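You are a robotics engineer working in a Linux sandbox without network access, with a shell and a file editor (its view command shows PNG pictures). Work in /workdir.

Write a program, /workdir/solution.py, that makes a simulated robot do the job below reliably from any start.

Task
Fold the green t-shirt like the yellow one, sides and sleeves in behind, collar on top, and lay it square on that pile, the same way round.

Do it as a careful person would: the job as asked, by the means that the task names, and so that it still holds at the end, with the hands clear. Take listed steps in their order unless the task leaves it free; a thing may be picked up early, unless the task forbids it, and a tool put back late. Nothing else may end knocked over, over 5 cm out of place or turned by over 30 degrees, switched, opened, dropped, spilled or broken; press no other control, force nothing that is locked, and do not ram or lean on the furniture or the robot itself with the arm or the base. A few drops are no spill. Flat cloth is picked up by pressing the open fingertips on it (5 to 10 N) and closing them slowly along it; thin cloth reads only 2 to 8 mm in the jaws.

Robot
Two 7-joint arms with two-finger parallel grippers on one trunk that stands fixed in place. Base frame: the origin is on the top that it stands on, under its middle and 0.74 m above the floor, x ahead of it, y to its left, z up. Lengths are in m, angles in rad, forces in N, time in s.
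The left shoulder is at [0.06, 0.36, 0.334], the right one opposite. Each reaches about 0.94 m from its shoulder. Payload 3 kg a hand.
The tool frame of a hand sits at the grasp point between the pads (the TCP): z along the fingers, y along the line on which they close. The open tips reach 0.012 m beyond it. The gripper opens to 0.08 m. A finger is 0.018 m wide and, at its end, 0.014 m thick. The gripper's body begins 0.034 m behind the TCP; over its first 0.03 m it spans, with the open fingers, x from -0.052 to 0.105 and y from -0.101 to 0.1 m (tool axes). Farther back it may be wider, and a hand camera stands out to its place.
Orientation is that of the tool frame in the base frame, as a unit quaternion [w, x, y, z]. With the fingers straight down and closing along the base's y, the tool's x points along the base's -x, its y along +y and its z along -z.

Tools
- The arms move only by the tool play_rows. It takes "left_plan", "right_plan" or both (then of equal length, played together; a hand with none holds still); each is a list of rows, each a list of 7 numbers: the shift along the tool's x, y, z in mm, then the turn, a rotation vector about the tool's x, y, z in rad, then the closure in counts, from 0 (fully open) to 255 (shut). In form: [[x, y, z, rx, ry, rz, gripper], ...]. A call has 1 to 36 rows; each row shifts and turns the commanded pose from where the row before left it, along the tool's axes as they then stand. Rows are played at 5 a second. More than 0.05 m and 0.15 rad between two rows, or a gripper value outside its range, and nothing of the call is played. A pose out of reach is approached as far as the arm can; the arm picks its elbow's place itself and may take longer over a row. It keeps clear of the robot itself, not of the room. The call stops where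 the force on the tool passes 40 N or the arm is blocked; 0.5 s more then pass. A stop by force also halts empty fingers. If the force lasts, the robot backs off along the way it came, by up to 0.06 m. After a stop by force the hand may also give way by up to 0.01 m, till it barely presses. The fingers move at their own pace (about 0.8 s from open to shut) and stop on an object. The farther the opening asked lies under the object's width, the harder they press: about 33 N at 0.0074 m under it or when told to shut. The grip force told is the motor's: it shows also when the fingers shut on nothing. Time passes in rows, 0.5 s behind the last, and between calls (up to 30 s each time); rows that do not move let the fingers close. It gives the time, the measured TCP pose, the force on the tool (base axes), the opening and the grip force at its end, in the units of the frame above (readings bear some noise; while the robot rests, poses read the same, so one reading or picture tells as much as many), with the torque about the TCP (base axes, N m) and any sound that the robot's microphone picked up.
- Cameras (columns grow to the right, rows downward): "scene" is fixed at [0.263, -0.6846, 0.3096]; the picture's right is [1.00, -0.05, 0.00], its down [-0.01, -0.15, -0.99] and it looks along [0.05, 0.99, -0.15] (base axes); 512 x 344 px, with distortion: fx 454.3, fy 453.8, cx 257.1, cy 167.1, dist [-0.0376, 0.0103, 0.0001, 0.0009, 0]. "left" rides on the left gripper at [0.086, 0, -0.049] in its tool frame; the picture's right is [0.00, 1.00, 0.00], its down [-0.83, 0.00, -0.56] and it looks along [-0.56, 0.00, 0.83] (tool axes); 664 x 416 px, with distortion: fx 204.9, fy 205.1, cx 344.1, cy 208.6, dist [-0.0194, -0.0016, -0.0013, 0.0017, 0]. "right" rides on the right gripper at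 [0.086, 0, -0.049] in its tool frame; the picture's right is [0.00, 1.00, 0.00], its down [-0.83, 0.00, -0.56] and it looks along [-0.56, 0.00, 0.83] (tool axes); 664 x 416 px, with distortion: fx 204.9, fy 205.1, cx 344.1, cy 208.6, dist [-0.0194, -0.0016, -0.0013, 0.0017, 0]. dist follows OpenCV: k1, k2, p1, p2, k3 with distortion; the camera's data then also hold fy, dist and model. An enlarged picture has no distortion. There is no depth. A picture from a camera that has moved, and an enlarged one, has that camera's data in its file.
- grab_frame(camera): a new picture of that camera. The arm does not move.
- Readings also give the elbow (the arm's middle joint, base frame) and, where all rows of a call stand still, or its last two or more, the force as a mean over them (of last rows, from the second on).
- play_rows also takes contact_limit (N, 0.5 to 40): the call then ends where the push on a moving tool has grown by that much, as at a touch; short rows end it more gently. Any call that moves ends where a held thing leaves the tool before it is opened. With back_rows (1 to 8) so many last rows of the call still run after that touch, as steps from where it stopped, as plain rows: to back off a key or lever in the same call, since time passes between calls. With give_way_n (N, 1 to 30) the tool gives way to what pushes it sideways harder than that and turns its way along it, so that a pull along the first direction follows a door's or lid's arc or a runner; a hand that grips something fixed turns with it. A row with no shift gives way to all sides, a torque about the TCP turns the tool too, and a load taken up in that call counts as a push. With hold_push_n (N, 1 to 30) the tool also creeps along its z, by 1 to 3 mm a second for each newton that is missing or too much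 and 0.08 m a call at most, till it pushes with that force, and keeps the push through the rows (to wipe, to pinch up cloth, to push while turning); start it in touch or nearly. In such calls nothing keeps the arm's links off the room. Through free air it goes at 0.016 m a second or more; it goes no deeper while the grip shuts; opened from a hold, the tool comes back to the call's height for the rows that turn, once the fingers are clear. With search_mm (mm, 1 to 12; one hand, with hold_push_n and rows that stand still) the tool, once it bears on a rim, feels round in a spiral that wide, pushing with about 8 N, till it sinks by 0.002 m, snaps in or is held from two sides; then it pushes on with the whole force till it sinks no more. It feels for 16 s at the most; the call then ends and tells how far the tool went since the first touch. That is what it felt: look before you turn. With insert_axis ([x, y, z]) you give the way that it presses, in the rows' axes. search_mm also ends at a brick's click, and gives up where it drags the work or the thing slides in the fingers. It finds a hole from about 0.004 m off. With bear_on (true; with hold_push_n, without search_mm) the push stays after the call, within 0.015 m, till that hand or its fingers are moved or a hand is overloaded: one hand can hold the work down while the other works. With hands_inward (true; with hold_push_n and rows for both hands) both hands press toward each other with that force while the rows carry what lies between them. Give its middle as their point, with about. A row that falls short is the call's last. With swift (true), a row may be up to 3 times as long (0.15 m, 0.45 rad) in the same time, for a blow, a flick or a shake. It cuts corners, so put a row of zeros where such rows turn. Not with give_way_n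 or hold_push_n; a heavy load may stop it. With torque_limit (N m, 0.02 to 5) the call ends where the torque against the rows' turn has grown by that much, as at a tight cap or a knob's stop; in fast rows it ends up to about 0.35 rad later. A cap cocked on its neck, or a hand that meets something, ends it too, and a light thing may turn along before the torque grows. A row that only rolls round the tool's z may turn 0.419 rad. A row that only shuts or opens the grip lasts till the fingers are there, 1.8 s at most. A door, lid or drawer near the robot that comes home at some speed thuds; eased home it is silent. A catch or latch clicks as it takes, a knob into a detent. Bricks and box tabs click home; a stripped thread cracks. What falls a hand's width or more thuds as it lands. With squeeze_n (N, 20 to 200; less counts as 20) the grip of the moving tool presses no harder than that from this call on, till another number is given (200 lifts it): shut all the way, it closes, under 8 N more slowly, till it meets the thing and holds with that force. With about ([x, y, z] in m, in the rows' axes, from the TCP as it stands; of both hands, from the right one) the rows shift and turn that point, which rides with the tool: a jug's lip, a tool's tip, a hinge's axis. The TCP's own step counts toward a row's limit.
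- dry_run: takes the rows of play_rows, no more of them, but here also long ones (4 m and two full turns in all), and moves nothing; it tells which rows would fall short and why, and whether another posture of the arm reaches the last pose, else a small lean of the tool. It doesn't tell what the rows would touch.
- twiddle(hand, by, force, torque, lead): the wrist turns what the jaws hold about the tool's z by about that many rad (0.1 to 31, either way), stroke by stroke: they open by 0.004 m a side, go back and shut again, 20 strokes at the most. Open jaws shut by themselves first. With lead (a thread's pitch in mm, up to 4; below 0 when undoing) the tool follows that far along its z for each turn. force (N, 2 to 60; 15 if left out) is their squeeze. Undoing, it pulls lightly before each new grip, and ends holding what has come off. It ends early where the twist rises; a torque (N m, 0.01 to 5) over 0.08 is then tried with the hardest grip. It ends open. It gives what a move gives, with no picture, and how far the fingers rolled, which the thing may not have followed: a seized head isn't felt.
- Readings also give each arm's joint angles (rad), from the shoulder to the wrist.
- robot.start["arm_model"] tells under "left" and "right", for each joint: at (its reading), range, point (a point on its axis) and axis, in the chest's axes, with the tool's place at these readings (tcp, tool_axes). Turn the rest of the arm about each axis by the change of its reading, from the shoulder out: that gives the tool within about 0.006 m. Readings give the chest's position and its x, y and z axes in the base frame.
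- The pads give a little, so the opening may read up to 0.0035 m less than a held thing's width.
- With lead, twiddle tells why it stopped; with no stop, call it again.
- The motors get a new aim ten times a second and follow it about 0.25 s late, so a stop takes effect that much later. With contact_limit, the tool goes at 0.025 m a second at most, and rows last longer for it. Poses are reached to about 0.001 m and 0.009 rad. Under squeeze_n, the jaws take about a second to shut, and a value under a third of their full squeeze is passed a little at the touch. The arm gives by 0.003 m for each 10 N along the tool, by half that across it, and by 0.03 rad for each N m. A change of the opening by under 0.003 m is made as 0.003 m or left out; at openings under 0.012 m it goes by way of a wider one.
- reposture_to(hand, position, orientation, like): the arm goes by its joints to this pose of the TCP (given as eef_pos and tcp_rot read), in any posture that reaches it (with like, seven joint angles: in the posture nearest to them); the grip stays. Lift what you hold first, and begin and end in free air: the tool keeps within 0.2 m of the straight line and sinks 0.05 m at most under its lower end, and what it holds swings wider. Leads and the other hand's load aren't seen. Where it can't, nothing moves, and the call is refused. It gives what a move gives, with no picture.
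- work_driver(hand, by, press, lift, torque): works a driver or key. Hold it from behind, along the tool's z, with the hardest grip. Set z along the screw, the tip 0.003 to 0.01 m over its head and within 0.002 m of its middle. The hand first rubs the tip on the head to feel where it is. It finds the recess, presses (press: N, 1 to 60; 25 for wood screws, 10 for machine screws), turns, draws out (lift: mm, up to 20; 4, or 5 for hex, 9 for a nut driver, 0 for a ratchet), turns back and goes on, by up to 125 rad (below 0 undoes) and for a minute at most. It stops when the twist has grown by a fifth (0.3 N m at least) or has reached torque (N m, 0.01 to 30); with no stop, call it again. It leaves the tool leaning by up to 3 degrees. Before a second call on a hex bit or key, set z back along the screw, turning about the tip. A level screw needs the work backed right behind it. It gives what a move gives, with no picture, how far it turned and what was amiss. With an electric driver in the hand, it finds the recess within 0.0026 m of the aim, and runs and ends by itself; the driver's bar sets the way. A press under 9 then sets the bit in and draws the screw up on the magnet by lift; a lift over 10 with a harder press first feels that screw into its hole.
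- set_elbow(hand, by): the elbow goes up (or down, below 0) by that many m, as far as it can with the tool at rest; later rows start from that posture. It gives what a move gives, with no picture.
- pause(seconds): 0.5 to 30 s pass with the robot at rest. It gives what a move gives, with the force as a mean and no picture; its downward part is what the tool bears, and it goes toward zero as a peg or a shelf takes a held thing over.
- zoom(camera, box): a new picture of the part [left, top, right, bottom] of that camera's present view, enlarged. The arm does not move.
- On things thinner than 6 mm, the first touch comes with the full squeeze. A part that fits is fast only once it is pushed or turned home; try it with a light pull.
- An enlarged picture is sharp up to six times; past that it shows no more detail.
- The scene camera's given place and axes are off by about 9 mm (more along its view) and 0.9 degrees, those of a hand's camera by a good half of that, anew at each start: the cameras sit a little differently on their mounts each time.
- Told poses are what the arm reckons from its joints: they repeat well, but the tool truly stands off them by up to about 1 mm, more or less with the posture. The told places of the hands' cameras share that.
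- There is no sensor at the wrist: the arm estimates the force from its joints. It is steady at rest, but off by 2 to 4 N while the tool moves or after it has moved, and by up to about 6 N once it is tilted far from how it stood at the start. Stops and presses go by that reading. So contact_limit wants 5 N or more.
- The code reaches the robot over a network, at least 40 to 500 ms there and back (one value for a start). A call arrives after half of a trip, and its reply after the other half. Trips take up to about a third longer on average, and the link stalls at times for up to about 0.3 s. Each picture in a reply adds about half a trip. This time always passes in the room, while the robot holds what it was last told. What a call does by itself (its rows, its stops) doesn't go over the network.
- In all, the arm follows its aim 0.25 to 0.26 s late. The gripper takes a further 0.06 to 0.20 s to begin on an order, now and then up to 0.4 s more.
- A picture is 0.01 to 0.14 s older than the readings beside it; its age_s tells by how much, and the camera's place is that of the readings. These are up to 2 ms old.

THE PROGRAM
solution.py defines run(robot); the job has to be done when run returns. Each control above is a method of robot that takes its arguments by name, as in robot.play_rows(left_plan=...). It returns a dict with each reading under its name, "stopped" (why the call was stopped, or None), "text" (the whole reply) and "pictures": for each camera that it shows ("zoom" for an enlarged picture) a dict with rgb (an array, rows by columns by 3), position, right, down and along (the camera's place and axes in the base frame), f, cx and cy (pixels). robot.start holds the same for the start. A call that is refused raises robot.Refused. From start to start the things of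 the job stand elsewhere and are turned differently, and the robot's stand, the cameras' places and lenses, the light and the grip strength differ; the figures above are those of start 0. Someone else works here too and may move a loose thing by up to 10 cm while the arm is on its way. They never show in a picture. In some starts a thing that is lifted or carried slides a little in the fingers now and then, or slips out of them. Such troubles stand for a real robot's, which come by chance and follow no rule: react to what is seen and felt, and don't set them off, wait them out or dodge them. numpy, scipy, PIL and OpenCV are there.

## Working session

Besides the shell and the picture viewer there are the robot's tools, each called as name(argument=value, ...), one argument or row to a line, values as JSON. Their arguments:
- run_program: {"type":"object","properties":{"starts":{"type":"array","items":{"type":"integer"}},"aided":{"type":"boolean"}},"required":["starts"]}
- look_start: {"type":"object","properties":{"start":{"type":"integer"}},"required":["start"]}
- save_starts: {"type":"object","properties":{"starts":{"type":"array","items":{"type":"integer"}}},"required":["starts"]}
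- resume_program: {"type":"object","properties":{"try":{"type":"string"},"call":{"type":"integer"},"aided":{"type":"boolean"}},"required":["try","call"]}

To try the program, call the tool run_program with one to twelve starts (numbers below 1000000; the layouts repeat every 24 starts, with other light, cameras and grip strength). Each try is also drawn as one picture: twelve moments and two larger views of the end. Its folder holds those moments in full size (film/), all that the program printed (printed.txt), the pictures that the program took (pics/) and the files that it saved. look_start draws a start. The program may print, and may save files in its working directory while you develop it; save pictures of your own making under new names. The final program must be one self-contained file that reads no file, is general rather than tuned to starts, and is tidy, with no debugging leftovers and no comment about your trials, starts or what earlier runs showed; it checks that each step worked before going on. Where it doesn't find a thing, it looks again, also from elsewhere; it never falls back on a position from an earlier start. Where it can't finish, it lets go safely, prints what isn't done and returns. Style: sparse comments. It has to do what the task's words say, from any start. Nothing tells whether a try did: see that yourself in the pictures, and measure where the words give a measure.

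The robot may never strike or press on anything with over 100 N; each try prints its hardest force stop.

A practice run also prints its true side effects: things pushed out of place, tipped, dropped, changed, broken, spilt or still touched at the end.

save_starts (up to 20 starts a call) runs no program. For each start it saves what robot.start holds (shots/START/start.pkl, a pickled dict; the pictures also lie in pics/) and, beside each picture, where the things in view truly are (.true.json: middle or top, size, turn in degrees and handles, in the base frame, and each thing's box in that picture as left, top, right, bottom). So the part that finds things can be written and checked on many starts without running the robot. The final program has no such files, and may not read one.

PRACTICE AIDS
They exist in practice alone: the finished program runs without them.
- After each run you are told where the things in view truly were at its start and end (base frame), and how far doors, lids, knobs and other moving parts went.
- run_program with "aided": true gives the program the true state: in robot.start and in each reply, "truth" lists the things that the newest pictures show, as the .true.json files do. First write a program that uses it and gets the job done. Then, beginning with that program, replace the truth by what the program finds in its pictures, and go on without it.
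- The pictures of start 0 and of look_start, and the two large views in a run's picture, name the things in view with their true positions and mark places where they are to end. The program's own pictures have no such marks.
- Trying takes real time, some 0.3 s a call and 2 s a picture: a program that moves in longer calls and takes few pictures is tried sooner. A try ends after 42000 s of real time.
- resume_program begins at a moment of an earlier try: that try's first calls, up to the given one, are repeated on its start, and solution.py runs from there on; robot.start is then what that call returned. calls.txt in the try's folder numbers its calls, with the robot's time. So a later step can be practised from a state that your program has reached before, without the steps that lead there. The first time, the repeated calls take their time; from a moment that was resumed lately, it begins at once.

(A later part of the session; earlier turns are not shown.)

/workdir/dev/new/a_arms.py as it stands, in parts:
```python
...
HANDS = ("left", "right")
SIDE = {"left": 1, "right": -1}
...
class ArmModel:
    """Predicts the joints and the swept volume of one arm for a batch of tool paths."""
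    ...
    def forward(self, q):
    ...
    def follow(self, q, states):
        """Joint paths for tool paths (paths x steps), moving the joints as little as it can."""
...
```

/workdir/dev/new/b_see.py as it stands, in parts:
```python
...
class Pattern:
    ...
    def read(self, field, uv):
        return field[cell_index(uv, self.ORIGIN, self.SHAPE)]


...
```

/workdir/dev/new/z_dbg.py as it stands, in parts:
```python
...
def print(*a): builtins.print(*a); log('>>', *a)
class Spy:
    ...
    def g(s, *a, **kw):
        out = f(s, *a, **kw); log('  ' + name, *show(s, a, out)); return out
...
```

```bash
cd /workdir; python3 - <<'E'
import pickle,glob,numpy as np,collections,re
np.set_printoptions(precision=2,suppress=True,linewidth=220)
C=collections.Counter()
for f in sorted(glob.glob('runs/019_start*/edge.pkl')):
    am,ch,out=pickle.load(open(f,'rb'))
    for k,p,q,s,t in out:
        t2=[re.sub(r'[\d.]+','#',x)[:150] for x in t if not x.startswith('stops so far')]
        C[(k,p,tuple(re.sub(r'#(, #)+','#',x) for x in t2))]+=1
for k,v in sorted(C.items()): print(v,k)
for s in (22,4):
    am,ch,out=pickle.load(open(f'runs/019_start{s}/edge.pkl','rb'))
    print('----',s)
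    for k,p,q,st,t in out[:44 if s==22 else 9]: print(k,p,*( [st['left'][:6],st['right'][:6],q['left'],q['right']] if st else []),[x[:170] for x in t if not x.startswith('stops so far')])
E
```

```text
36 ('body', 'back', ())
25 ('body', 'near', ())
5 ('body', 'near', ('left hand out of reach, approached as far as the arm can: row # (row #: the arm would meet the other arm; short by # m and # rad)',))
2 ('body', 'near', ('right hand out of reach, approached as far as the arm can: row # (row #: the arm would meet the other arm; short by # m and # rad)',))
2 ('body', 'near', ("right hand out of reach, approached as far as the arm can: row # (row #: the arm would meet the robot's body; short by # m and # rad)",))
1 ('body', 'near', ('stopped in row # (left hand): the arm was blocked (upper arm on something outside); the commanded pose is now the measured one',))
1 ('body', 'near', ('stopped in row # (right hand): the arm was blocked (upper arm on something outside); the commanded pose is now the measured one',))
36 ('body', 'wide', ())
77 ('cross', 'back', ())
2 ('cross', 'back', ("left hand out of reach, approached as far as the arm can: row # (row #: the arm would meet the robot's body; short by # m and # rad)",))
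1 ('cross', 'back', ('stopped in row # (left hand): the arm was blocked (upper arm on something outside); the commanded pose is now the measured one',))
1 ('cross', 'back', ('stopped in row # (left hand): the arm was blocked; the commanded pose is now the measured one',))
1 ('cross', 'back', ('stopped in row # (left hand): the force on the tool passed its limit at # N (the readings are from after the stop) (hand on the other arm); the comman',))
74 ('cross', 'mid', ())
4 ('cross', 'mid', ('left hand out of reach, approached as far as the arm can: row # (row #: the arm would meet the other arm; short by # m and # rad)',))
2 ('cross', 'mid', ("left hand out of reach, approached as far as the arm can: row # (row #: the arm would meet the robot's body; short by # m and # rad)",))
2 ('cross', 'mid', ('stopped in row # (left hand): the arm was blocked; the commanded pose is now the measured one',))
31 ('cross', 'near', ('left hand out of reach, approached as far as the arm can: row # (row #: the arm would meet the other arm; short by # m and # rad)',))
1 ('cross', 'near', ('left hand out of reach, approached as far as the arm can: row # (row #: the arm would meet the other arm; short by # m and # rad)', 'right hand out of reach, approached as far as the arm can: row # (row #: the arm would meet the other arm; short by # m and # rad)'))
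4 ('cross', 'near', ('left hand out of reach, approached as far as the arm can: row # (row #: the arm would meet the other arm; short by # m and # rad)', 'right hand out of reach, approached as far as the arm can: row # (row #: the arm would meet the other arm; short by # m and # rad)', 'stopped in row # (left hand): the arm was blocked (arm near the other arm); the commanded pose is now the measured one'))
3 ('cross', 'near', ('left hand out of reach, approached as far as the arm can: row # (row #: the arm would meet the other arm; short by # m and # rad)', 'right hand out of reach, approached as far as the arm can: row # (row #: the arm would meet the other arm; short by # m and # rad)', 'stopped in row # (left hand): the force on the tool passed its limit at # N (the readings are from after the stop) (hand on the other arm); the comman'))
1 ('cross', 'near', ('left hand out of reach, approached as far as the arm can: row # (row #: the arm would meet the other arm; short by # m and # rad)', 'right hand out of reach, approached as far as the arm can: row # (row #: the arm would meet the other arm; short by # m and # rad)', 'stopped in row # (right hand): the force on the tool passed its limit at # N (the readings are from after the stop) (hand on the other arm); the comma'))
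3 ('cross', 'near', ('left hand out of reach, approached as far as the arm can: row # (row #: the arm would meet the other arm; short by # m and # rad)', 'stopped in row # (left hand): the arm was blocked (arm near the other arm); the commanded pose is now the measured one'))
3 ('cross', 'near', ('left hand out of reach, approached as far as the arm can: row # (row #: the arm would meet the other arm; short by # m and # rad)', 'stopped in row # (left hand): the force on the tool passed its limit at # N (the readings are from after the stop) (hand on the other arm); the comman'))
2 ('cross', 'near', ("left hand out of reach, approached as far as the arm can: row # (row #: the arm would meet the robot's body; short by # m and # rad)",))
1 ('cross', 'near', ('right hand out of reach, approached as far as the arm can: row # (row #: the arm would meet the other arm; short by # m and # rad)', 'stopped in row # (left hand): the force on the tool passed its limit at # N (the readings are from after the stop) (hand on the other arm); the comman'))
3 ('cross', 'near', ('right hand out of reach, approached as far as the arm can: row # (row #: the arm would meet the other arm; short by # m and # rad)', 'stopped in row # (right hand): the force on the tool passed its limit at # N (the readings are from after the stop) (hand on the other arm); the comma'))
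7 ('cross', 'near', ('stopped in row # (left hand): the arm was blocked (arm near the other arm); the commanded pose is now the measured one',))
2 ('cross', 'near', ('stopped in row # (left hand): the arm was blocked (hand on the other arm); the commanded pose is now the measured one',))
1 ('cross', 'near', ('stopped in row # (left hand): the arm was blocked; the commanded pose is now the measured one',))
10 ('cross', 'near', ('stopped in row # (left hand): the force on the tool passed its limit at # N (the readings are from after the stop) (hand on the other arm); the comman',))
10 ('cross', 'near', ('stopped in row # (right hand): the force on the tool passed its limit at # N (the readings are from after the stop) (hand on the other arm); the comma',))
77 ('cross', 'wide', ())
1 ('cross', 'wide', ('left hand out of reach, approached as far as the arm can: row # (row #: the arm would meet the other arm; short by # m and # rad)', 'right hand out of reach, approached as far as the arm can: row # (row #: the arm would meet the other arm; short by # m and # rad)'))
2 ('cross', 'wide', ("left hand out of reach, approached as far as the arm can: row # (row #: the arm would meet the robot's body; short by # m and # rad)",))
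1 ('cross', 'wide', ('stopped in row # (left hand): the arm was blocked (forearm on something outside); the commanded pose is now the measured one',))
1 ('cross', 'wide', ('stopped in row # (left hand): the arm was blocked; the commanded pose is now the measured one',))
79 ('pile', 'back', ())
1 ('pile', 'back', ("left hand out of reach, approached as far as the arm can: row # (row #: the arm would meet the robot's body; short by # m and # rad)",))
1 ('pile', 'back', ('stopped in row # (left hand): the arm was blocked (upper arm on something outside); the commanded pose is now the measured one',))
4 ('pile', 'near', ())
1 ('pile', 'near', ("left hand out of reach, approached as far as the arm can: row # (row #: the arm would meet the robot's body; short by # m and # rad)",))
24 ('pile', 'near', ('right hand out of reach, approached as far as the arm can: row # (row #: the arm is stretched; short by # m and # rad)',))
4 ('pile', 'near', ('right hand out of reach, approached as far as the arm can: row # (row #: the arm is stretched; short by # m and # rad)', 'stopped in row # (left hand): the force on the tool passed its limit at # N (the readings are from after the stop) (hand on the other arm); the comman'))
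1 ('pile', 'near', ('right hand out of reach, approached as far as the arm can: row # (row #: the arm is stretched; short by # m and # rad)', 'stopped in row # (right hand): the force on the tool passed its limit at # N (the readings are from after the stop) (hand on the other arm); the comma'))
15 ('pile', 'near', ('right hand out of reach, approached as far as the arm can: row # (row #: the arm would meet the other arm; short by # m and # rad)',))
1 ('pile', 'near', ('right hand out of reach, approached as far as the arm can: row # (row #: the arm would meet the other arm; short by # m and # rad)', 'stopped in row # (left hand): the arm was blocked (upper arm on something outside); the commanded pose is now the measured one'))
4 ('pile', 'near', ('right hand out of reach, approached as far as the arm can: row # (row #: the arm would meet the other arm; short by # m and # rad)', 'stopped in row # (left hand): the force on the tool passed its limit at # N (the readings are from after the stop) (hand on the other arm); the comman'))
1 ('pile', 'near', ('right hand out of reach, approached as far as the arm can: row # (row #: the arm would meet the other arm; short by # m and # rad)', 'stopped in row # (right hand): the force on the tool passed its limit at # N (the readings are from after the stop) (hand on the other arm); the comma'))
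1 ('pile', 'near', ('stopped in row # (left hand): the arm was blocked (upper arm on something outside); the commanded pose is now the measured one',))
1 ('pile', 'near', ('stopped in row # (left hand): the arm was blocked; the commanded pose is now the measured one',))
17 ('pile', 'near', ('stopped in row # (left hand): the force on the tool passed its limit at # N (the readings are from after the stop) (hand on the other arm); the comman',))
7 ('pile', 'near', ('stopped in row # (right hand): the force on the tool passed its limit at # N (the readings are from after the stop) (hand on the other arm); the comma',))
1 ('pile', 'refused', ('it found no way there; nothing moved',))
78 ('pile', 'wide', ())
1 ('pile', 'wide', ("left hand out of reach, approached as far as the arm can: row # (row #: the arm would meet the robot's body; short by # m and # rad)",))
2 ('pile', 'wide', ('stopped in row # (left hand): the arm was blocked (upper arm on something outside); the commanded pose is now the measured one',))
37 ('turn', 'back', ())
1 ('turn', 'back', ('stopped in row # (left hand): the arm was blocked (forearm on something outside); the commanded pose is now the measured one',))
37 ('turn', 'mid', ())
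1 ('turn', 'mid', ('stopped in row # (left hand): the arm was blocked (forearm on something outside); the commanded pose is now the measured one',))
1 ('turn', 'near', ())
6 ('turn', 'near', ('left hand out of reach, approached as far as the arm can: row # (row #: the arm would meet the other arm; short by # m and # rad)',))
3 ('turn', 'near', ('left hand out of reach, approached as far as the arm can: row # (row #: the arm would meet the other arm; short by # m and # rad)', 'right hand out of reach, approached as far as the arm can: row # (row #: the arm would meet the other arm; short by # m and # rad)', 'stopped in row # (left hand): the arm was blocked (arm near the other arm); the commanded pose is now the measured one'))
2 ('turn', 'near', ('left hand out of reach, approached as far as the arm can: row # (row #: the arm would meet the other arm; short by # m and # rad)', 'right hand out of reach, approached as far as the arm can: row # (row #: the arm would meet the other arm; short by # m and # rad)', 'stopped in row # (right hand): the force on the tool passed its limit at # N (the readings are from after the stop) (hand on the other arm); the comma'))
4 ('turn', 'near', ('left hand out of reach, approached as far as the arm can: row # (row #: the arm would meet the other arm; short by # m and # rad)', 'stopped in row # (left hand): the force on the tool passed its limit at # N (the readings are from after the stop) (hand on the other arm); the comman'))
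4 ('turn', 'near', ('stopped in row # (left hand): the arm was blocked (arm near the other arm); the commanded pose is now the measured one',))
1 ('turn', 'near', ('stopped in row # (left hand): the arm was blocked; the commanded pose is now the measured one',))
11 ('turn', 'near', ('stopped in row # (left hand): the force on the tool passed its limit at # N (the readings are from after the stop) (hand on the other arm); the comman',))
6 ('turn', 'near', ('stopped in row # (right hand): the force on the tool passed its limit at # N (the readings are from after the stop) (hand on the other arm); the comma',))
1 ('turn', 'refused', ('it found no way there; nothing moved',))
37 ('turn', 'wide', ())
1 ('turn', 'wide', ('stopped in row # (left hand): the arm was blocked (forearm on something outside); the commanded pose is now the measured one',))
---- 22
cross wide [ 0.47  0.07  0.12 -3.13  0.44  0.  ] [ 0.33 -0.17  0.12  0.01 -0.38 -0.  ] [ 0.15  0.42  0.41  2.09  0.08  1.04 -2.62] [ 0.51 -0.14 -0.08  2.93 -1.54  0.16  1.92] []
cross mid [ 0.5  -0.05  0.12 -3.13  0.44  0.01] [ 0.3  -0.05  0.12  0.01 -0.38 -0.  ] [ 0.31  0.67  0.43  1.7   0.02  1.17 -2.44] [ 0.72 -0.03  0.13  2.78 -1.13  0.3   1.92] []
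cross near [ 0.43 -0.05  0.13 -3.11  0.48  0.02] [ 0.38 -0.05  0.13  0.03 -0.42 -0.01] [-0.1   0.74  0.92  1.93 -0.25  1.09 -2.17] [ 0.65  0.09  0.05  2.63 -1.26  0.27  1.87] ['stopped in row 3 (left hand): the force on the tool passed its limit at 45 N (the readings are from after the stop) (hand on the other arm); the commanded pose is now the']
cross back [ 0.47  0.07  0.12 -3.13  0.42  0.01] [ 0.33 -0.17  0.12  0.01 -0.36 -0.01] [-0.35  0.61  0.93  2.09 -0.28  1.05 -2.36] [ 0.5  -0.14 -0.07  2.94 -1.5   0.15  1.89] []
pile wide [ 0.24  0.47  0.32 -1.54  0.13  0.19] [ 0.24  0.23  0.32  1.61 -0.07 -0.44] [-0.98 -1.04  0.3   2.86  0.28  1.54 -2.44] [ 0.77  0.06  0.51  2.19  0.09  0.45 -0.41] []
pile near [ 0.24  0.47  0.32 -1.54  0.14  0.19] [ 0.24  0.23  0.32  1.61 -0.07 -0.45] [-0.4  -1.02 -0.21  2.87 -0.07  1.49 -2.01] [ 0.77  0.06  0.51  2.2   0.09  0.45 -0.41] ['stopped in row 1 (left hand): the arm was blocked; the commanded pose is now the measured one']
pile back [ 0.24  0.47  0.32 -1.54  0.13  0.19] [ 0.24  0.23  0.32  1.61 -0.07 -0.45] [-0.4  -1.03 -0.21  2.87 -0.07  1.49 -2.01] [ 0.76  0.06  0.51  2.19  0.09  0.45 -0.41] []
cross wide [ 0.24  0.47  0.32 -1.54  0.13  0.19] [ 0.24  0.23  0.32  1.61 -0.07 -0.45] [-0.43 -1.02 -0.18  2.87 -0.05  1.49 -2.04] [ 0.76  0.06  0.51  2.19  0.09  0.45 -0.41] ['stopped in row 1 (left hand): the arm was blocked; the commanded pose is now the measured one']
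cross mid [ 0.24  0.47  0.32 -1.53  0.13  0.19] [ 0.24  0.23  0.32  1.61 -0.07 -0.45] [-0.43 -1.02 -0.19  2.87 -0.06  1.49 -2.03] [ 0.76  0.06  0.51  2.19  0.09  0.45 -0.41] ['stopped in row 1 (left hand): the arm was blocked; the commanded pose is now the measured one']
cross near [ 0.24  0.47  0.32 -1.53  0.13  0.2 ] [ 0.24  0.23  0.32  1.61 -0.07 -0.45] [-0.42 -1.02 -0.2   2.87 -0.07  1.49 -2.02] [ 0.76  0.06  0.51  2.19  0.09  0.45 -0.41] ['stopped in row 1 (left hand): the arm was blocked; the commanded pose is now the measured one']
cross back [ 0.24  0.48  0.32 -1.52  0.13  0.2 ] [ 0.24  0.23  0.32  1.61 -0.07 -0.45] [-0.42 -1.02 -0.21  2.87 -0.07  1.49 -2.02] [ 0.77  0.06  0.51  2.2   0.09  0.45 -0.41] ['stopped in row 1 (left hand): the arm was blocked; the commanded pose is now the measured one']
turn wide [ 0.25  0.43  0.31 -1.39  0.1   0.18] [ 0.27  0.18  0.31  1.74 -0.02 -0.42] [-0.48 -1.09  0.    2.94  0.11  1.47 -1.89] [ 0.7  -0.04  0.5   2.3   0.32  0.5  -0.8 ] ['stopped in row 2 (left hand): the arm was blocked (forearm on something outside); the commanded pose is now the measured one']
turn mid [ 0.25  0.41  0.3  -1.32  0.09  0.16] [ 0.28  0.16  0.31  1.82  0.01 -0.4 ] [-0.53 -1.16  0.16  2.98  0.25  1.49 -1.84] [ 0.68 -0.05  0.47  2.31  0.36  0.55 -0.94] ['stopped in row 3 (left hand): the arm was blocked (forearm on something outside); the commanded pose is now the measured one']
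turn near [ 0.25  0.41  0.3  -1.32  0.09  0.17] [ 0.28  0.16  0.31  1.82  0.01 -0.4 ] [-0.44 -1.15  0.07  2.98  0.18  1.47 -1.77] [ 0.68 -0.06  0.47  2.31  0.36  0.55 -0.94] ['stopped in row 1 (left hand): the arm was blocked; the commanded pose is now the measured one']
turn back [ 0.25  0.4   0.3  -1.29  0.09  0.16] [ 0.28  0.16  0.31  1.85  0.01 -0.39] [-0.53 -1.17  0.18  2.98  0.27  1.49 -1.8 ] [ 0.68 -0.07  0.46  2.32  0.39  0.56 -1.  ] ['stopped in row 1 (left hand): the arm was blocked (forearm on something outside); the commanded pose is now the measured one']
pile wide [ 0.35  0.44  0.22 -1.69  0.52  0.41] [ 0.33  0.2   0.22  1.45  0.21 -0.31] [-0.56 -0.17  0.18  2.56  0.2   1.4  -2.19] [ 0.68  0.33  0.41  2.04  0.33  0.66 -0.65] []
pile near [ 0.35  0.46  0.22 -1.65  0.51  0.48] [ 0.35  0.4   0.22  1.44  0.18 -0.36] [ 0.77 -0.37 -1.22  2.52 -0.06  1.41 -1.92] [ 0.95  0.89  0.33  1.14  0.09  0.89 -0.35] ['stopped in row 5 (left hand): the force on the tool passed its limit at 52 N (the readings are from after the stop) (hand on the other arm); the commanded pose is now the']
pile back [ 0.35  0.43  0.22 -1.71  0.52  0.36] [ 0.34  0.19  0.23  1.47  0.22 -0.27] [ 0.74 -0.41 -1.09  2.59 -0.13  1.36 -1.84] [ 0.62  0.29  0.45  2.05  0.3   0.73 -0.65] []
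body wide [ 0.46  0.49  0.33 -0.4   0.24  0.01] [ 0.36  0.17  0.15  0.72  0.4  -0.28] [-0.12 -0.24 -0.16  2.3  -0.1   1.31 -0.63] [ 0.63  0.47  0.36  1.97  0.46  0.79 -0.11] []
body near [ 0.46  0.49  0.33 -0.4   0.24  0.01] [ 0.05  0.17  0.15  0.7   0.39 -0.29] [-0.12 -0.24 -0.16  2.3  -0.1   1.32 -0.63] [0.93 0.25 0.64 2.4  0.79 0.35 0.1 ] []
body back [ 0.46  0.49  0.33 -0.4   0.25  0.  ] [ 0.36  0.18  0.15  0.71  0.39 -0.28] [-0.12 -0.24 -0.16  2.3  -0.1   1.32 -0.63] [ 0.63  0.47  0.36  1.97  0.46  0.78 -0.1 ] []
cross wide [ 0.37  0.13  0.15  0.04 -0.2   0.19] [ 0.51 -0.1   0.15  3.18  0.06 -0.  ] [ 0.38 -0.13  0.38  2.91  0.55  0.1   0.27] [ 0.11  0.24  0.4   2.3  -0.1   0.68 -2.6 ] []
cross mid [ 0.34  0.01  0.15  0.03 -0.19  0.19] [0.54 0.02 0.15 3.18 0.06 0.  ] [ 0.12  0.01  0.75  2.74 -0.27  0.13  1.16] [ 0.28  0.47  0.4   1.96 -0.2   0.81 -2.39] []
cross near [ 0.39  0.01  0.15  0.02 -0.21  0.19] [0.48 0.01 0.15 3.15 0.07 0.  ] [ 0.11  0.11  0.64  2.62 -0.43  0.16  1.17] [-0.41  0.77  1.2   2.09 -0.83  0.98 -1.89] ['left hand out of reach, approached as far as the arm can: row 3 (row 3: the arm would meet the other arm; short by 0.011 m and 0.0 rad)', 'right hand out of reach, approached as far as the arm can: row 3 (row 3: the arm would meet the other arm; short by 0.011 m and 0.0 rad)', 'stopped in row 3 (left hand): the force on the tool passed its limit at 50 N (the readings are from after the stop) (hand on the other arm); the commanded pose is now the']
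cross back [ 0.37  0.13  0.15  0.03 -0.19  0.2 ] [ 0.51 -0.1   0.15  3.18  0.06  0.  ] [ 0.14 -0.15  0.67  2.89  0.77  0.13  0.09] [-0.74  0.71  1.27  2.25 -0.85  0.93 -2.09] []
pile wide [ 0.36  0.56  0.2  -1.44  0.39  0.41] [ 0.37  0.32  0.2   1.71  0.37 -0.31] [-0.27 -0.03 -0.36  2.44  0.09  1.29 -2.12] [ 0.77  0.76  0.38  1.41  0.27  0.95 -0.81] []
pile near [ 0.36  0.56  0.2  -1.44  0.39  0.41] [ 0.36  0.41  0.2   1.71  0.37 -0.31] [-0.27 -0.03 -0.36  2.44  0.09  1.28 -2.12] [ 0.99  1.28  0.37  0.47  0.12  1.31 -0.64] ['right hand out of reach, approached as far as the arm can: row 3 (row 3: the arm is stretched; short by 0.033 m and 0.0 rad)']
pile back [ 0.36  0.56  0.2  -1.44  0.4   0.41] [ 0.37  0.32  0.2   1.7   0.37 -0.31] [-0.27 -0.02 -0.36  2.43  0.08  1.29 -2.12] [ 0.8   0.76  0.34  1.4   0.31  0.95 -0.83] []
cross wide [ 0.35  0.12  0.14 -0.01 -0.06  0.  ] [ 0.49 -0.12  0.14  3.13  0.1   0.  ] [-0.1  -0.19  0.9   2.83  0.28  0.41  0.52] [ 0.15  0.2   0.34  2.38 -0.02  0.67 -2.62] []
cross mid [ 0.32 -0.    0.14 -0.01 -0.06  0.01] [ 0.52 -0.    0.14  3.13  0.1   0.  ] [-0.15  0.12  1.08  2.6  -0.35  0.46  1.22] [ 0.35  0.42  0.31  2.04 -0.09  0.79 -2.42] []
cross near [ 0.34 -0.    0.14 -0.01 -0.06  0.01] [ 0.49 -0.    0.14  3.13  0.1  -0.  ] [-0.15  0.17  1.02  2.55 -0.42  0.49  1.22] [-0.56  1.26  1.45  2.03 -1.24  1.34 -1.74] ['left hand out of reach, approached as far as the arm can: row 2 (row 2: the arm would meet the other arm; short by 0.011 m and 0.0 rad)', 'stopped in row 3 (left hand): the arm was blocked (arm near the other arm); the commanded pose is now the measured one']
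cross back [ 0.35  0.12  0.14 -0.01 -0.06 -0.  ] [ 0.49 -0.12  0.14  3.13  0.1  -0.  ] [-0.15 -0.19  0.94  2.83  0.27  0.39  0.52] [-0.92  1.25  1.5   2.27 -1.26  1.34 -1.85] []
turn wide [ 0.37  0.18  0.27 -0.9  -0.11  0.14] [ 0.46 -0.17  0.27  2.24  0.02 -0.22] [ 0.2  -0.61  0.33  2.85  0.39  0.75 -0.68] [ 0.53 -0.26 -0.14  2.55  0.25  0.79 -2.02] []
turn mid [ 0.35  0.08  0.27 -0.89 -0.11  0.14] [ 0.48 -0.07  0.27  2.25  0.02 -0.23] [ 0.26 -0.48  0.52  2.73  0.41  0.7  -0.44] [ 0.61 -0.08 -0.05  2.38  0.29  0.77 -1.89] []
turn near [ 0.38  0.05  0.27 -0.9  -0.11  0.14] [ 0.45 -0.04  0.27  2.24  0.02 -0.23] [ 0.88 -0.31 -0.12  2.64 -0.03  0.64 -0.12] [ 0.64 -0.09 -0.01  2.39  0.3   0.75 -1.82] ['stopped in row 2 (left hand): the arm was blocked (arm near the other arm); the commanded pose is now the measured one']
turn back [ 0.37  0.18  0.27 -0.9  -0.11  0.14] [ 0.46 -0.17  0.27  2.25  0.02 -0.23] [ 0.73 -0.6  -0.25  2.86 -0.11  0.71 -0.32] [ 0.53 -0.26 -0.14  2.56  0.26  0.79 -2.04] []
pile wide [ 0.29  0.5   0.27 -1.51  0.56  0.4 ] [ 0.3   0.26  0.27  1.62  0.37 -0.36] [ 0.6  -0.72 -1.11  2.54 -0.35  1.68 -1.59] [ 0.9   0.37  0.24  1.83  0.54  0.85 -0.85] []
pile near [ 0.29  0.51  0.27 -1.49  0.55  0.43] [ 0.3   0.45  0.27  1.62  0.35 -0.41] [ 0.62 -0.69 -1.16  2.5  -0.34  1.68 -1.61] [ 1.12  1.06  0.19  0.7   0.34  1.15 -0.53] ['right hand out of reach, approached as far as the arm can: row 5 (row 5: the arm is stretched; short by 0.017 m and 0.0 rad)', 'stopped in row 5 (right hand): the force on the tool passed its limit at 49 N (the readings are from after the stop) (hand on the other arm); the commanded pose is now th']
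pile back [ 0.29  0.5   0.27 -1.52  0.55  0.39] [ 0.3   0.26  0.27  1.64  0.37 -0.37] [ 0.6  -0.71 -1.11  2.54 -0.36  1.67 -1.6 ] [ 0.86  0.36  0.28  1.84  0.53  0.86 -0.86] []
---- 4
cross wide [ 0.37  0.1   0.16  0.03 -0.14 -0.  ] [ 0.51 -0.13  0.16  3.18  0.35  0.01] [ 0.2  -0.15  0.53  2.79 -0.04  0.38  0.8 ] [-0.07  0.32  0.52  2.14 -0.02  1.04 -2.72] []
cross mid [ 0.34 -0.02  0.16  0.03 -0.14 -0.01] [ 0.54 -0.01  0.16  3.17  0.36  0.02] [ 0.24  0.06  0.69  2.55 -0.35  0.49  1.27] [ 0.12  0.57  0.53  1.78 -0.1   1.16 -2.5 ] []
cross near [ 0.38 -0.01  0.16  0.03 -0.13 -0.  ] [ 0.48 -0.01  0.16  3.17  0.35  0.01] [ 0.21  0.14  0.64  2.46 -0.39  0.52  1.21] [-0.55  1.49  1.58  1.91 -1.16  1.64 -1.8 ] ['left hand out of reach, approached as far as the arm can: row 2 (row 2: the arm would meet the other arm; short by 0.011 m and 0.0 rad)']
cross back [ 0.37  0.1   0.16  0.03 -0.14  0.  ] [ 0.51 -0.13  0.16  3.17  0.35  0.01] [ 0.15 -0.16  0.59  2.8  -0.02  0.37  0.79] [-0.84  1.44  1.58  2.04 -1.13  1.65 -1.97] []
pile wide [ 0.39  0.47  0.16 -1.44  0.39  0.16] [0.4  0.23 0.17 1.69 0.25 0.09] [ 0.14 -0.08 -0.47  2.6  -0.01  1.03 -1.76] [ 0.7   0.76  0.41  1.41 -0.12  1.23 -0.61] []
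pile near [ 0.39  0.47  0.16 -1.44  0.39  0.16] [0.4  0.33 0.17 1.69 0.25 0.09] [ 1.03 -0.34 -1.39  2.58 -0.33  1.08 -1.5 ] [ 0.96  1.24  0.36  0.51 -0.16  1.61 -0.57] ['right hand out of reach, approached as far as the arm can: row 3 (row 3: the arm is stretched; short by 0.031 m and 0.0 rad)']
pile back [ 0.39  0.47  0.16 -1.45  0.38  0.16] [0.4  0.23 0.16 1.69 0.25 0.08] [ 1.04 -0.35 -1.4   2.58 -0.34  1.09 -1.5 ] [ 0.75  0.75  0.34  1.42 -0.06  1.22 -0.64] []
```

View /workdir/runs/019_start22/film.png

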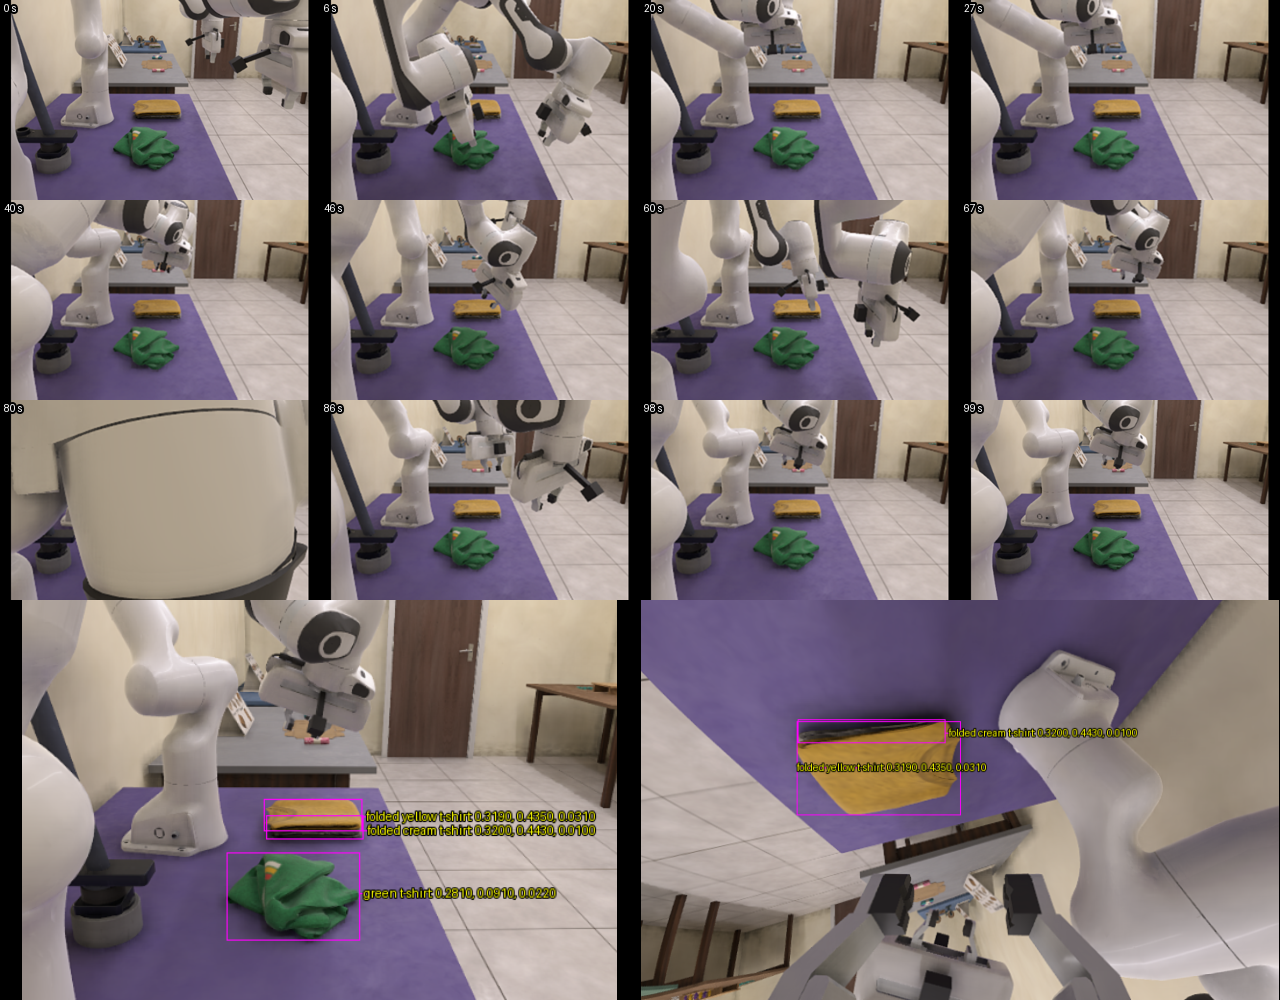

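```bash
cd /workdir; cat > tmp/edge.py <<'E'
import pickle,glob,numpy as np,collections,re,sys
exec(open('/workdir/dev/new/a_arms.py').read())
np.set_printoptions(precision=3,suppress=True,linewidth=220)
D=[]
for f in sorted(glob.glob('/workdir/runs/019_start*/edge.pkl')):
    am,ch,out=pickle.load(open(f,'rb')); M={h:ArmModel(am[h],np.array(ch)) for h in HANDS}; prev=None
    for k,p,q,s,t in out:
        if q is None: continue
        t=' '.join(x for x in t if not x.startswith('stops so far'))
        lab='wall' if 'outside' in t else 'hit' if 'hand on the other' in t else 'blocked' if 'near the other' in t else 'meet' if 'meet the other' in t else 'body' if 'body' in t else 'x' if 'stopped' in t else 'ok'
        dev=0
        if prev is not None and p!='wide':
            dev=max(np.abs(M[h].follow(prev[0][h][None],np.linspace(prev[1][h],s[h],12)[None])[0,-1]-q[h]).max() for h in HANDS)
        D.append(dict(start=f.split('start')[1].split('/')[0],kind=k,phase=p,lab=lab,q=q,s=s,dev=dev,F={h:[x[0] for x in M[h].forward(q[h][None])] for h in HANDS},t=t)); prev=(q,s)
pickle.dump(D,open('/workdir/tmp/edge_all.pkl','wb'))
m=M['left']; print(m.zero,m.low,m.high); print(m.points); print(m.axes); print(m.tcp,m.tool); print(M['right'].axes, M['right'].low,M['right'].high)
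print(collections.Counter(d['lab'] for d in D))
print('dev ok',np.percentile([d['dev'] for d in D if d['lab']=='ok' and d['phase']!='wide'],[10,50,75,90,97]))
E
python3 tmp/edge.py
python3 - <<'E'
import cv2,numpy as np,glob
f=sorted(glob.glob('/workdir/runs/019_start22/film/*'))
ims=[cv2.resize(cv2.imread(f[i]),(768,516),interpolation=cv2.INTER_CUBIC) for i in (1,6)]
cv2.imwrite('/workdir/tmp/a.png',np.hstack(ims))
E
```

```text
[ 0.409  0.124  0.073  1.901 -0.01   1.118  0.485] [-2.862 -1.728 -2.862  0.105 -2.862 -0.576 -3.648] [2.862 1.728 2.862 3.037 2.862 3.124 2.077]
[[0.06  0.36  0.334]
 [0.06  0.36  0.334]
 [0.096 0.344 0.648]
 [0.168 0.306 0.637]
 [0.506 0.129 0.543]
 [0.506 0.129 0.543]
 [0.584 0.088 0.436]]
[[ 0.     0.    -1.   ]
 [ 0.398  0.918  0.   ]
 [-0.114  0.049 -0.992]
 [ 0.463  0.887 -0.009]
 [-0.795  0.419  0.439]
 [ 0.467  0.884  0.   ]
 [ 0.001 -0.001  1.   ]]
[0.584 0.088 0.336] [[-1.     0.001 -0.001]
 [ 0.001  1.     0.001]
 [ 0.001  0.001 -1.   ]]
[[ 0.     0.     1.   ]
 [ 0.076  0.997  0.   ]
 [-0.454  0.035  0.89 ]
 [ 0.05   0.999 -0.013]
 [ 0.838 -0.049 -0.543]
 [ 0.057  0.998 -0.002]
 [-0.003 -0.002 -1.   ]] [-2.862 -1.728 -2.862  0.105 -2.862 -0.576 -3.648] [2.862 1.728 2.862 3.037 2.862 3.124 2.077]
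Counter({'ok': 622, 'hit': 91, 'meet': 65, 'blocked': 21, 'body': 13, 'wall': 12, 'x': 7})
dev ok [0.004 0.017 0.043 0.141 1.029]
```

View /workdir/tmp/a.png

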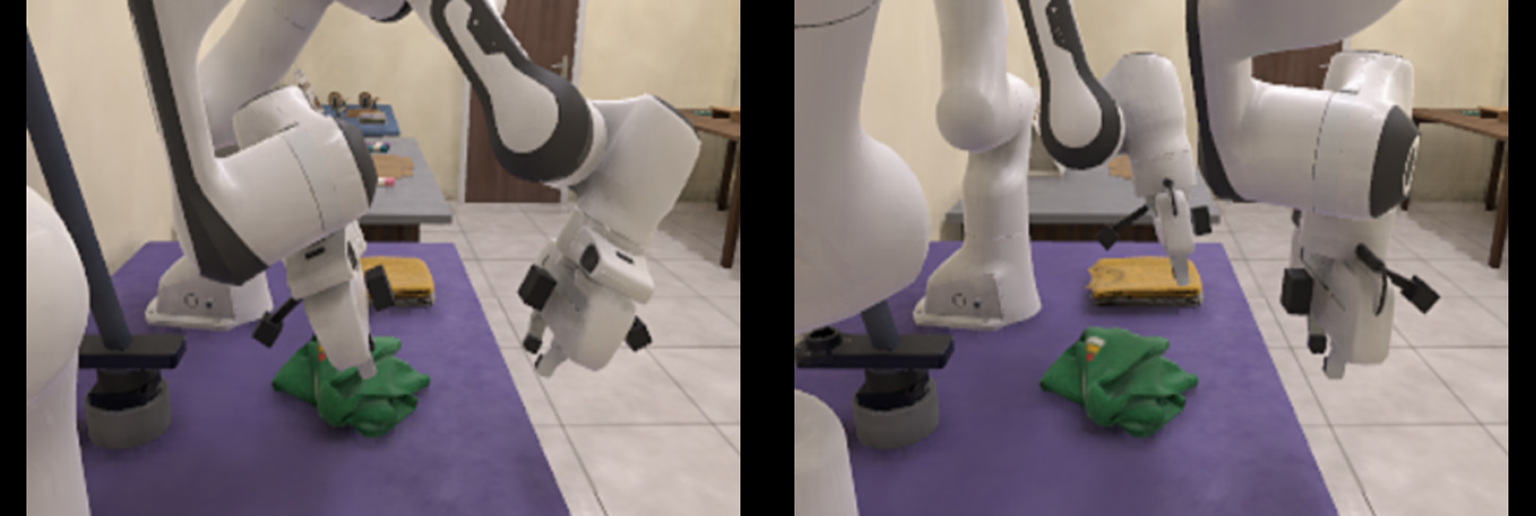

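```bash
cd /workdir; cat > tmp/edge2.py <<'E'
import pickle,numpy as np,collections
np.set_printoptions(precision=3,suppress=True,linewidth=220)
D=pickle.load(open('/workdir/tmp/edge_all.pkl','rb')); SIDE={'left':1,'right':-1}; HANDS=('left','right')
# joint, along axis a (offset), along axis b (offset), radius
LINK=np.array([[1,0,-0.27,1,0,0.09],[1,0,-0.13,1,-0.02,0.07],[1,0,0,1,0.065,0.064],[1,0,0,1,-0.065,0.064],
 [2,2,-0.21,1,0.01,0.065],[2,2,-0.1,1,0,0.062],[3,2,0,3,0.05,0.062],[3,2,0,3,-0.05,0.062],
 [4,4,-0.3,5,0,0.062],[4,4,-0.22,5,0,0.06],[4,4,-0.15,5,0.06,0.05],[4,4,-0.075,5,0.085,0.045],[4,4,0,5,0.075,0.057],[4,4,0,5,0,0.056]])
TOOL=np.array([[0,0,-0.245,0.052],[0,0,-0.19,0.052],[0,0,-0.13,0.05],[0.055,0,-0.12,0.036],[0,0,-0.07,0.038],[0,0.07,-0.064,0.038],[0,-0.07,-0.064,0.038],
 [-0.04,0,-0.075,0.028],[0.086,0,-0.052,0.026],[0,0.025,-0.012,0.018],[0,-0.025,-0.012,0.018]])
NAMES='base col sh+ sh- up1 up2 el+ el- fo1 fo2 pad1 pad2 pad3 wr top l6 l7 pilot hand h+ h- box cam f+ f-'.split()
def balls(F,h):
    tcp,rot,p,a=F; g=-SIDE[h]*a; L=LINK
    return np.r_[p[L[:,0].astype(int)]+L[:,2:3]*g[L[:,1].astype(int)]+L[:,4:5]*g[L[:,3].astype(int)], tcp+TOOL[:,:3]@rot.T]
R=np.r_[LINK[:,5],TOOL[:,3]]
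for d in D:
    B={h:balls(d['F'][h],h) for h in HANDS}; d['B']=B
    G=np.linalg.norm(B['left'][:,None]-B['right'][None],axis=2)-R[:,None]-R[None]
    i,j=np.unravel_index(G.argmin(),G.shape); d['gap']=G.min(); d['pair']=NAMES[i]+'/'+NAMES[j]
    d['back']=min((B[h][:,0]-R).min() for h in HANDS)
if __name__=='__main__':
  for lab in ('meet','hit','blocked'):
    S=[d for d in D if d['lab']==lab]; print(lab,np.percentile([d['gap'] for d in S],[0,10,25,50,75,90,100]))
    P=collections.defaultdict(list)
    for d in S: P[d['pair']].append(d['gap'])
    for k,v in sorted(P.items(),key=lambda kv:-len(kv[1]))[:14]: print('   ',k,np.sort(v))
  S=sorted([d for d in D if d['lab']=='ok'],key=lambda d:d['gap'])
  for d in S[:45]: print('%.3f'%d['gap'],d['pair'],d['kind'],d['phase'],'dev %.2f'%d['dev'])
  for d in D:
    if d['lab'] in('wall','x'): print(d['lab'],d['start'],'%.3f'%d['back'],d['t'][:90], d['s']['left'][:3],d['s']['right'][:3])
  for s in sorted({d['start'] for d in D}): print(s,'min back ok %.3f'%min(d['back'] for d in D if d['start']==s and d['lab']=='ok'))
E
python3 tmp/edge2.py
```

```text
meet [-0.029 -0.02  -0.014 -0.005  0.005  0.017  0.043]
    box/box [-0.029 -0.029 -0.026 -0.025 -0.022 -0.021 -0.019 -0.019 -0.018 -0.018 -0.018 -0.015 -0.015 -0.014 -0.014 -0.013 -0.012 -0.011 -0.008 -0.007 -0.006 -0.005 -0.004 -0.004 -0.003 -0.002 -0.002 -0.002 -0.001  0.     0.001
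  0.002  0.002  0.005  0.007  0.008  0.019  0.036]
    l6/pad3 [-0.006  0.007  0.036  0.036  0.038  0.043]
    pad2/top [-0.018 -0.014 -0.014 -0.011 -0.011 -0.007]
    h-/sh+ [-0.002  0.005  0.006  0.012]
    h-/l6 [-0.006 -0.001  0.001]
    box/h- [-0.025 -0.005]
    sh+/h+ [0.002 0.008]
    sh-/h+ [0.008]
    pad1/pad2 [-0.013]
    l6/sh+ [0.014]
    top/pad3 [0.023]
hit [-0.025 -0.02  -0.018 -0.013 -0.008 -0.004  0.004]
    box/box [-0.025 -0.023 -0.022 -0.021 -0.02  -0.02  -0.02  -0.02  -0.02  -0.02  -0.019 -0.019 -0.019 -0.019 -0.018 -0.018 -0.018 -0.018 -0.018 -0.018 -0.018 -0.018 -0.017 -0.017 -0.017 -0.017 -0.017 -0.017 -0.016 -0.016 -0.015
 -0.015 -0.015 -0.015 -0.015 -0.015 -0.014 -0.014 -0.014 -0.014 -0.014 -0.013 -0.013 -0.013 -0.012 -0.012 -0.012 -0.012 -0.011 -0.011 -0.011 -0.011 -0.011 -0.01  -0.01  -0.01  -0.01  -0.01  -0.009 -0.009 -0.009 -0.008
 -0.008 -0.008 -0.008 -0.007 -0.007 -0.007 -0.007 -0.007 -0.007 -0.007 -0.006 -0.006 -0.006 -0.006 -0.005 -0.004 -0.004 -0.003 -0.003 -0.003 -0.002 -0.002 -0.     0.001  0.004]
    box/h- [-0.022 -0.02  -0.019 -0.016]
blocked [-0.024 -0.021 -0.017 -0.007  0.015  0.021  0.04 ]
    box/box [-0.024 -0.023 -0.021 -0.019 -0.019 -0.017 -0.015 -0.015 -0.011 -0.008 -0.007 -0.006 -0.003 -0.     0.018  0.018  0.04 ]
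    top/pad3 [0.021]
    pad3/pad3 [0.037]
    pad1/top [0.001]
    l6/pad3 [0.015]
-0.019 box/h- pile near dev 0.38
-0.017 box/h- pile near dev 0.79
-0.015 box/h- pile near dev 1.53
-0.015 box/h- pile near dev 1.27
-0.014 pad2/top pile near dev 0.09
-0.010 box/h- pile near dev 0.10
-0.010 box/box turn near dev 0.04
-0.008 top/pad2 cross mid dev 0.01
-0.008 box/h- pile near dev 0.02
-0.007 pad3/l6 pile near dev 0.45
-0.006 pad3/top pile near dev 0.28
-0.005 pad3/top pile near dev 0.92
-0.005 pad2/top cross mid dev 0.17
-0.004 box/h- pile near dev 0.09
-0.004 box/box pile near dev 0.13
-0.004 top/pad2 cross mid dev 0.04
-0.003 pad2/pad3 turn mid dev 0.17
-0.003 box/box pile near dev 0.45
-0.002 pad2/top cross mid dev 0.00
-0.002 box/h- pile near dev 0.16
-0.001 box/box pile near dev 0.07
-0.000 top/pad2 turn mid dev 0.01
0.001 pad1/top cross mid dev 0.00
0.002 pad3/top pile near dev 0.63
0.004 pad3/l6 pile near dev 0.09
0.005 pad2/top pile near dev 0.14
0.006 pad2/top cross mid dev 0.01
0.007 top/pad2 cross mid dev 0.01
0.012 box/box pile near dev 0.09
0.014 sh+/h+ pile wide dev 0.00
0.014 box/sh+ body near dev 0.02
0.016 sh+/pad2 pile near dev 0.24
0.016 l6/pad3 cross mid dev 0.03
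0.016 top/pad2 cross mid dev 0.00
0.018 pad3/top pile near dev 0.14
0.020 top/pad2 cross mid dev 0.01
0.021 top/pad2 cross mid dev 0.02
0.025 box/box pile near dev 0.08
0.026 sh+/h+ body near dev 0.01
0.027 pad3/l6 cross mid dev 0.00
0.028 pad2/top cross mid dev 0.02
0.029 pad3/top pile near dev 0.09
0.029 top/pad2 cross mid dev 0.02
0.029 top/pad2 cross mid dev 0.06
0.030 pad2/top pile near dev 0.09
wall 10 -0.247 stopped in row 7 (left hand): the arm was blocked (forearm on something outside); the comm [0.292 0.213 0.203] [ 0.391 -0.045  0.202]
x 10 -0.231 stopped in row 1 (left hand): the arm was blocked; the commanded pose is now the measured  [0.305 0.213 0.203] [ 0.39  -0.041  0.204]
wall 10 -0.239 stopped in row 2 (left hand): the arm was blocked (upper arm on something outside); the co [0.319 0.093 0.159] [ 0.443 -0.138  0.158]
x 22 -0.242 stopped in row 1 (left hand): the arm was blocked; the commanded pose is now the measured  [0.238 0.474 0.32 ] [0.24  0.232 0.32 ]
x 22 -0.240 stopped in row 1 (left hand): the arm was blocked; the commanded pose is now the measured  [0.238 0.473 0.32 ] [0.241 0.232 0.32 ]
x 22 -0.241 stopped in row 1 (left hand): the arm was blocked; the commanded pose is now the measured  [0.237 0.474 0.32 ] [0.24  0.232 0.32 ]
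x 22 -0.241 stopped in row 1 (left hand): the arm was blocked; the commanded pose is now the measured  [0.237 0.475 0.32 ] [0.239 0.232 0.321]
x 22 -0.241 stopped in row 1 (left hand): the arm was blocked; the commanded pose is now the measured  [0.236 0.476 0.319] [0.239 0.232 0.321]
wall 22 -0.240 stopped in row 2 (left hand): the arm was blocked (forearm on something outside); the comm [0.247 0.433 0.308] [0.266 0.179 0.311]
wall 22 -0.240 stopped in row 3 (left hand): the arm was blocked (forearm on something outside); the comm [0.25  0.406 0.302] [0.281 0.163 0.307]
x 22 -0.250 stopped in row 1 (left hand): the arm was blocked; the commanded pose is now the measured  [0.25  0.408 0.303] [0.28  0.163 0.307]
wall 22 -0.240 stopped in row 1 (left hand): the arm was blocked (forearm on something outside); the comm [0.252 0.401 0.301] [0.284 0.155 0.305]
wall 3 -0.237 stopped in row 5 (right hand): the arm was blocked (upper arm on something outside); the c [0.46  0.49  0.331] [ 0.257 -0.032  0.288]
wall 5 -0.245 stopped in row 9 (left hand): the arm was blocked (upper arm on something outside); the co [0.258 0.5   0.289] [0.277 0.224 0.323]
wall 5 -0.240 stopped in row 3 (left hand): the arm was blocked (upper arm on something outside); the co [0.255 0.509 0.295] [0.273 0.278 0.325]
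wall 9 -0.230 stopped in row 7 (left hand): the arm was blocked (upper arm on something outside); the co [0.28  0.425 0.32 ] [0.271 0.157 0.3  ]
wall 9 -0.230 right hand out of reach, approached as far as the arm can: row 4 (row 4: the arm would mee [0.28  0.431 0.32 ] [0.263 0.229 0.307]
wall 9 -0.231 stopped in row 1 (left hand): the arm was blocked (upper arm on something outside); the co [0.278 0.436 0.319] [0.253 0.22  0.314]
wall 9 -0.221 stopped in row 8 (left hand): the arm was blocked (upper arm on something outside); the co [0.098 0.089 0.142] [ 0.459 -0.489  0.33 ]
0 min back ok -0.200
1 min back ok -0.236
10 min back ok -0.227
11 min back ok -0.167
14 min back ok -0.162
2 min back ok -0.225
22 min back ok -0.244
3 min back ok -0.192
4 min back ok -0.060
5 min back ok -0.243
7 min back ok -0.230
9 min back ok -0.247
```

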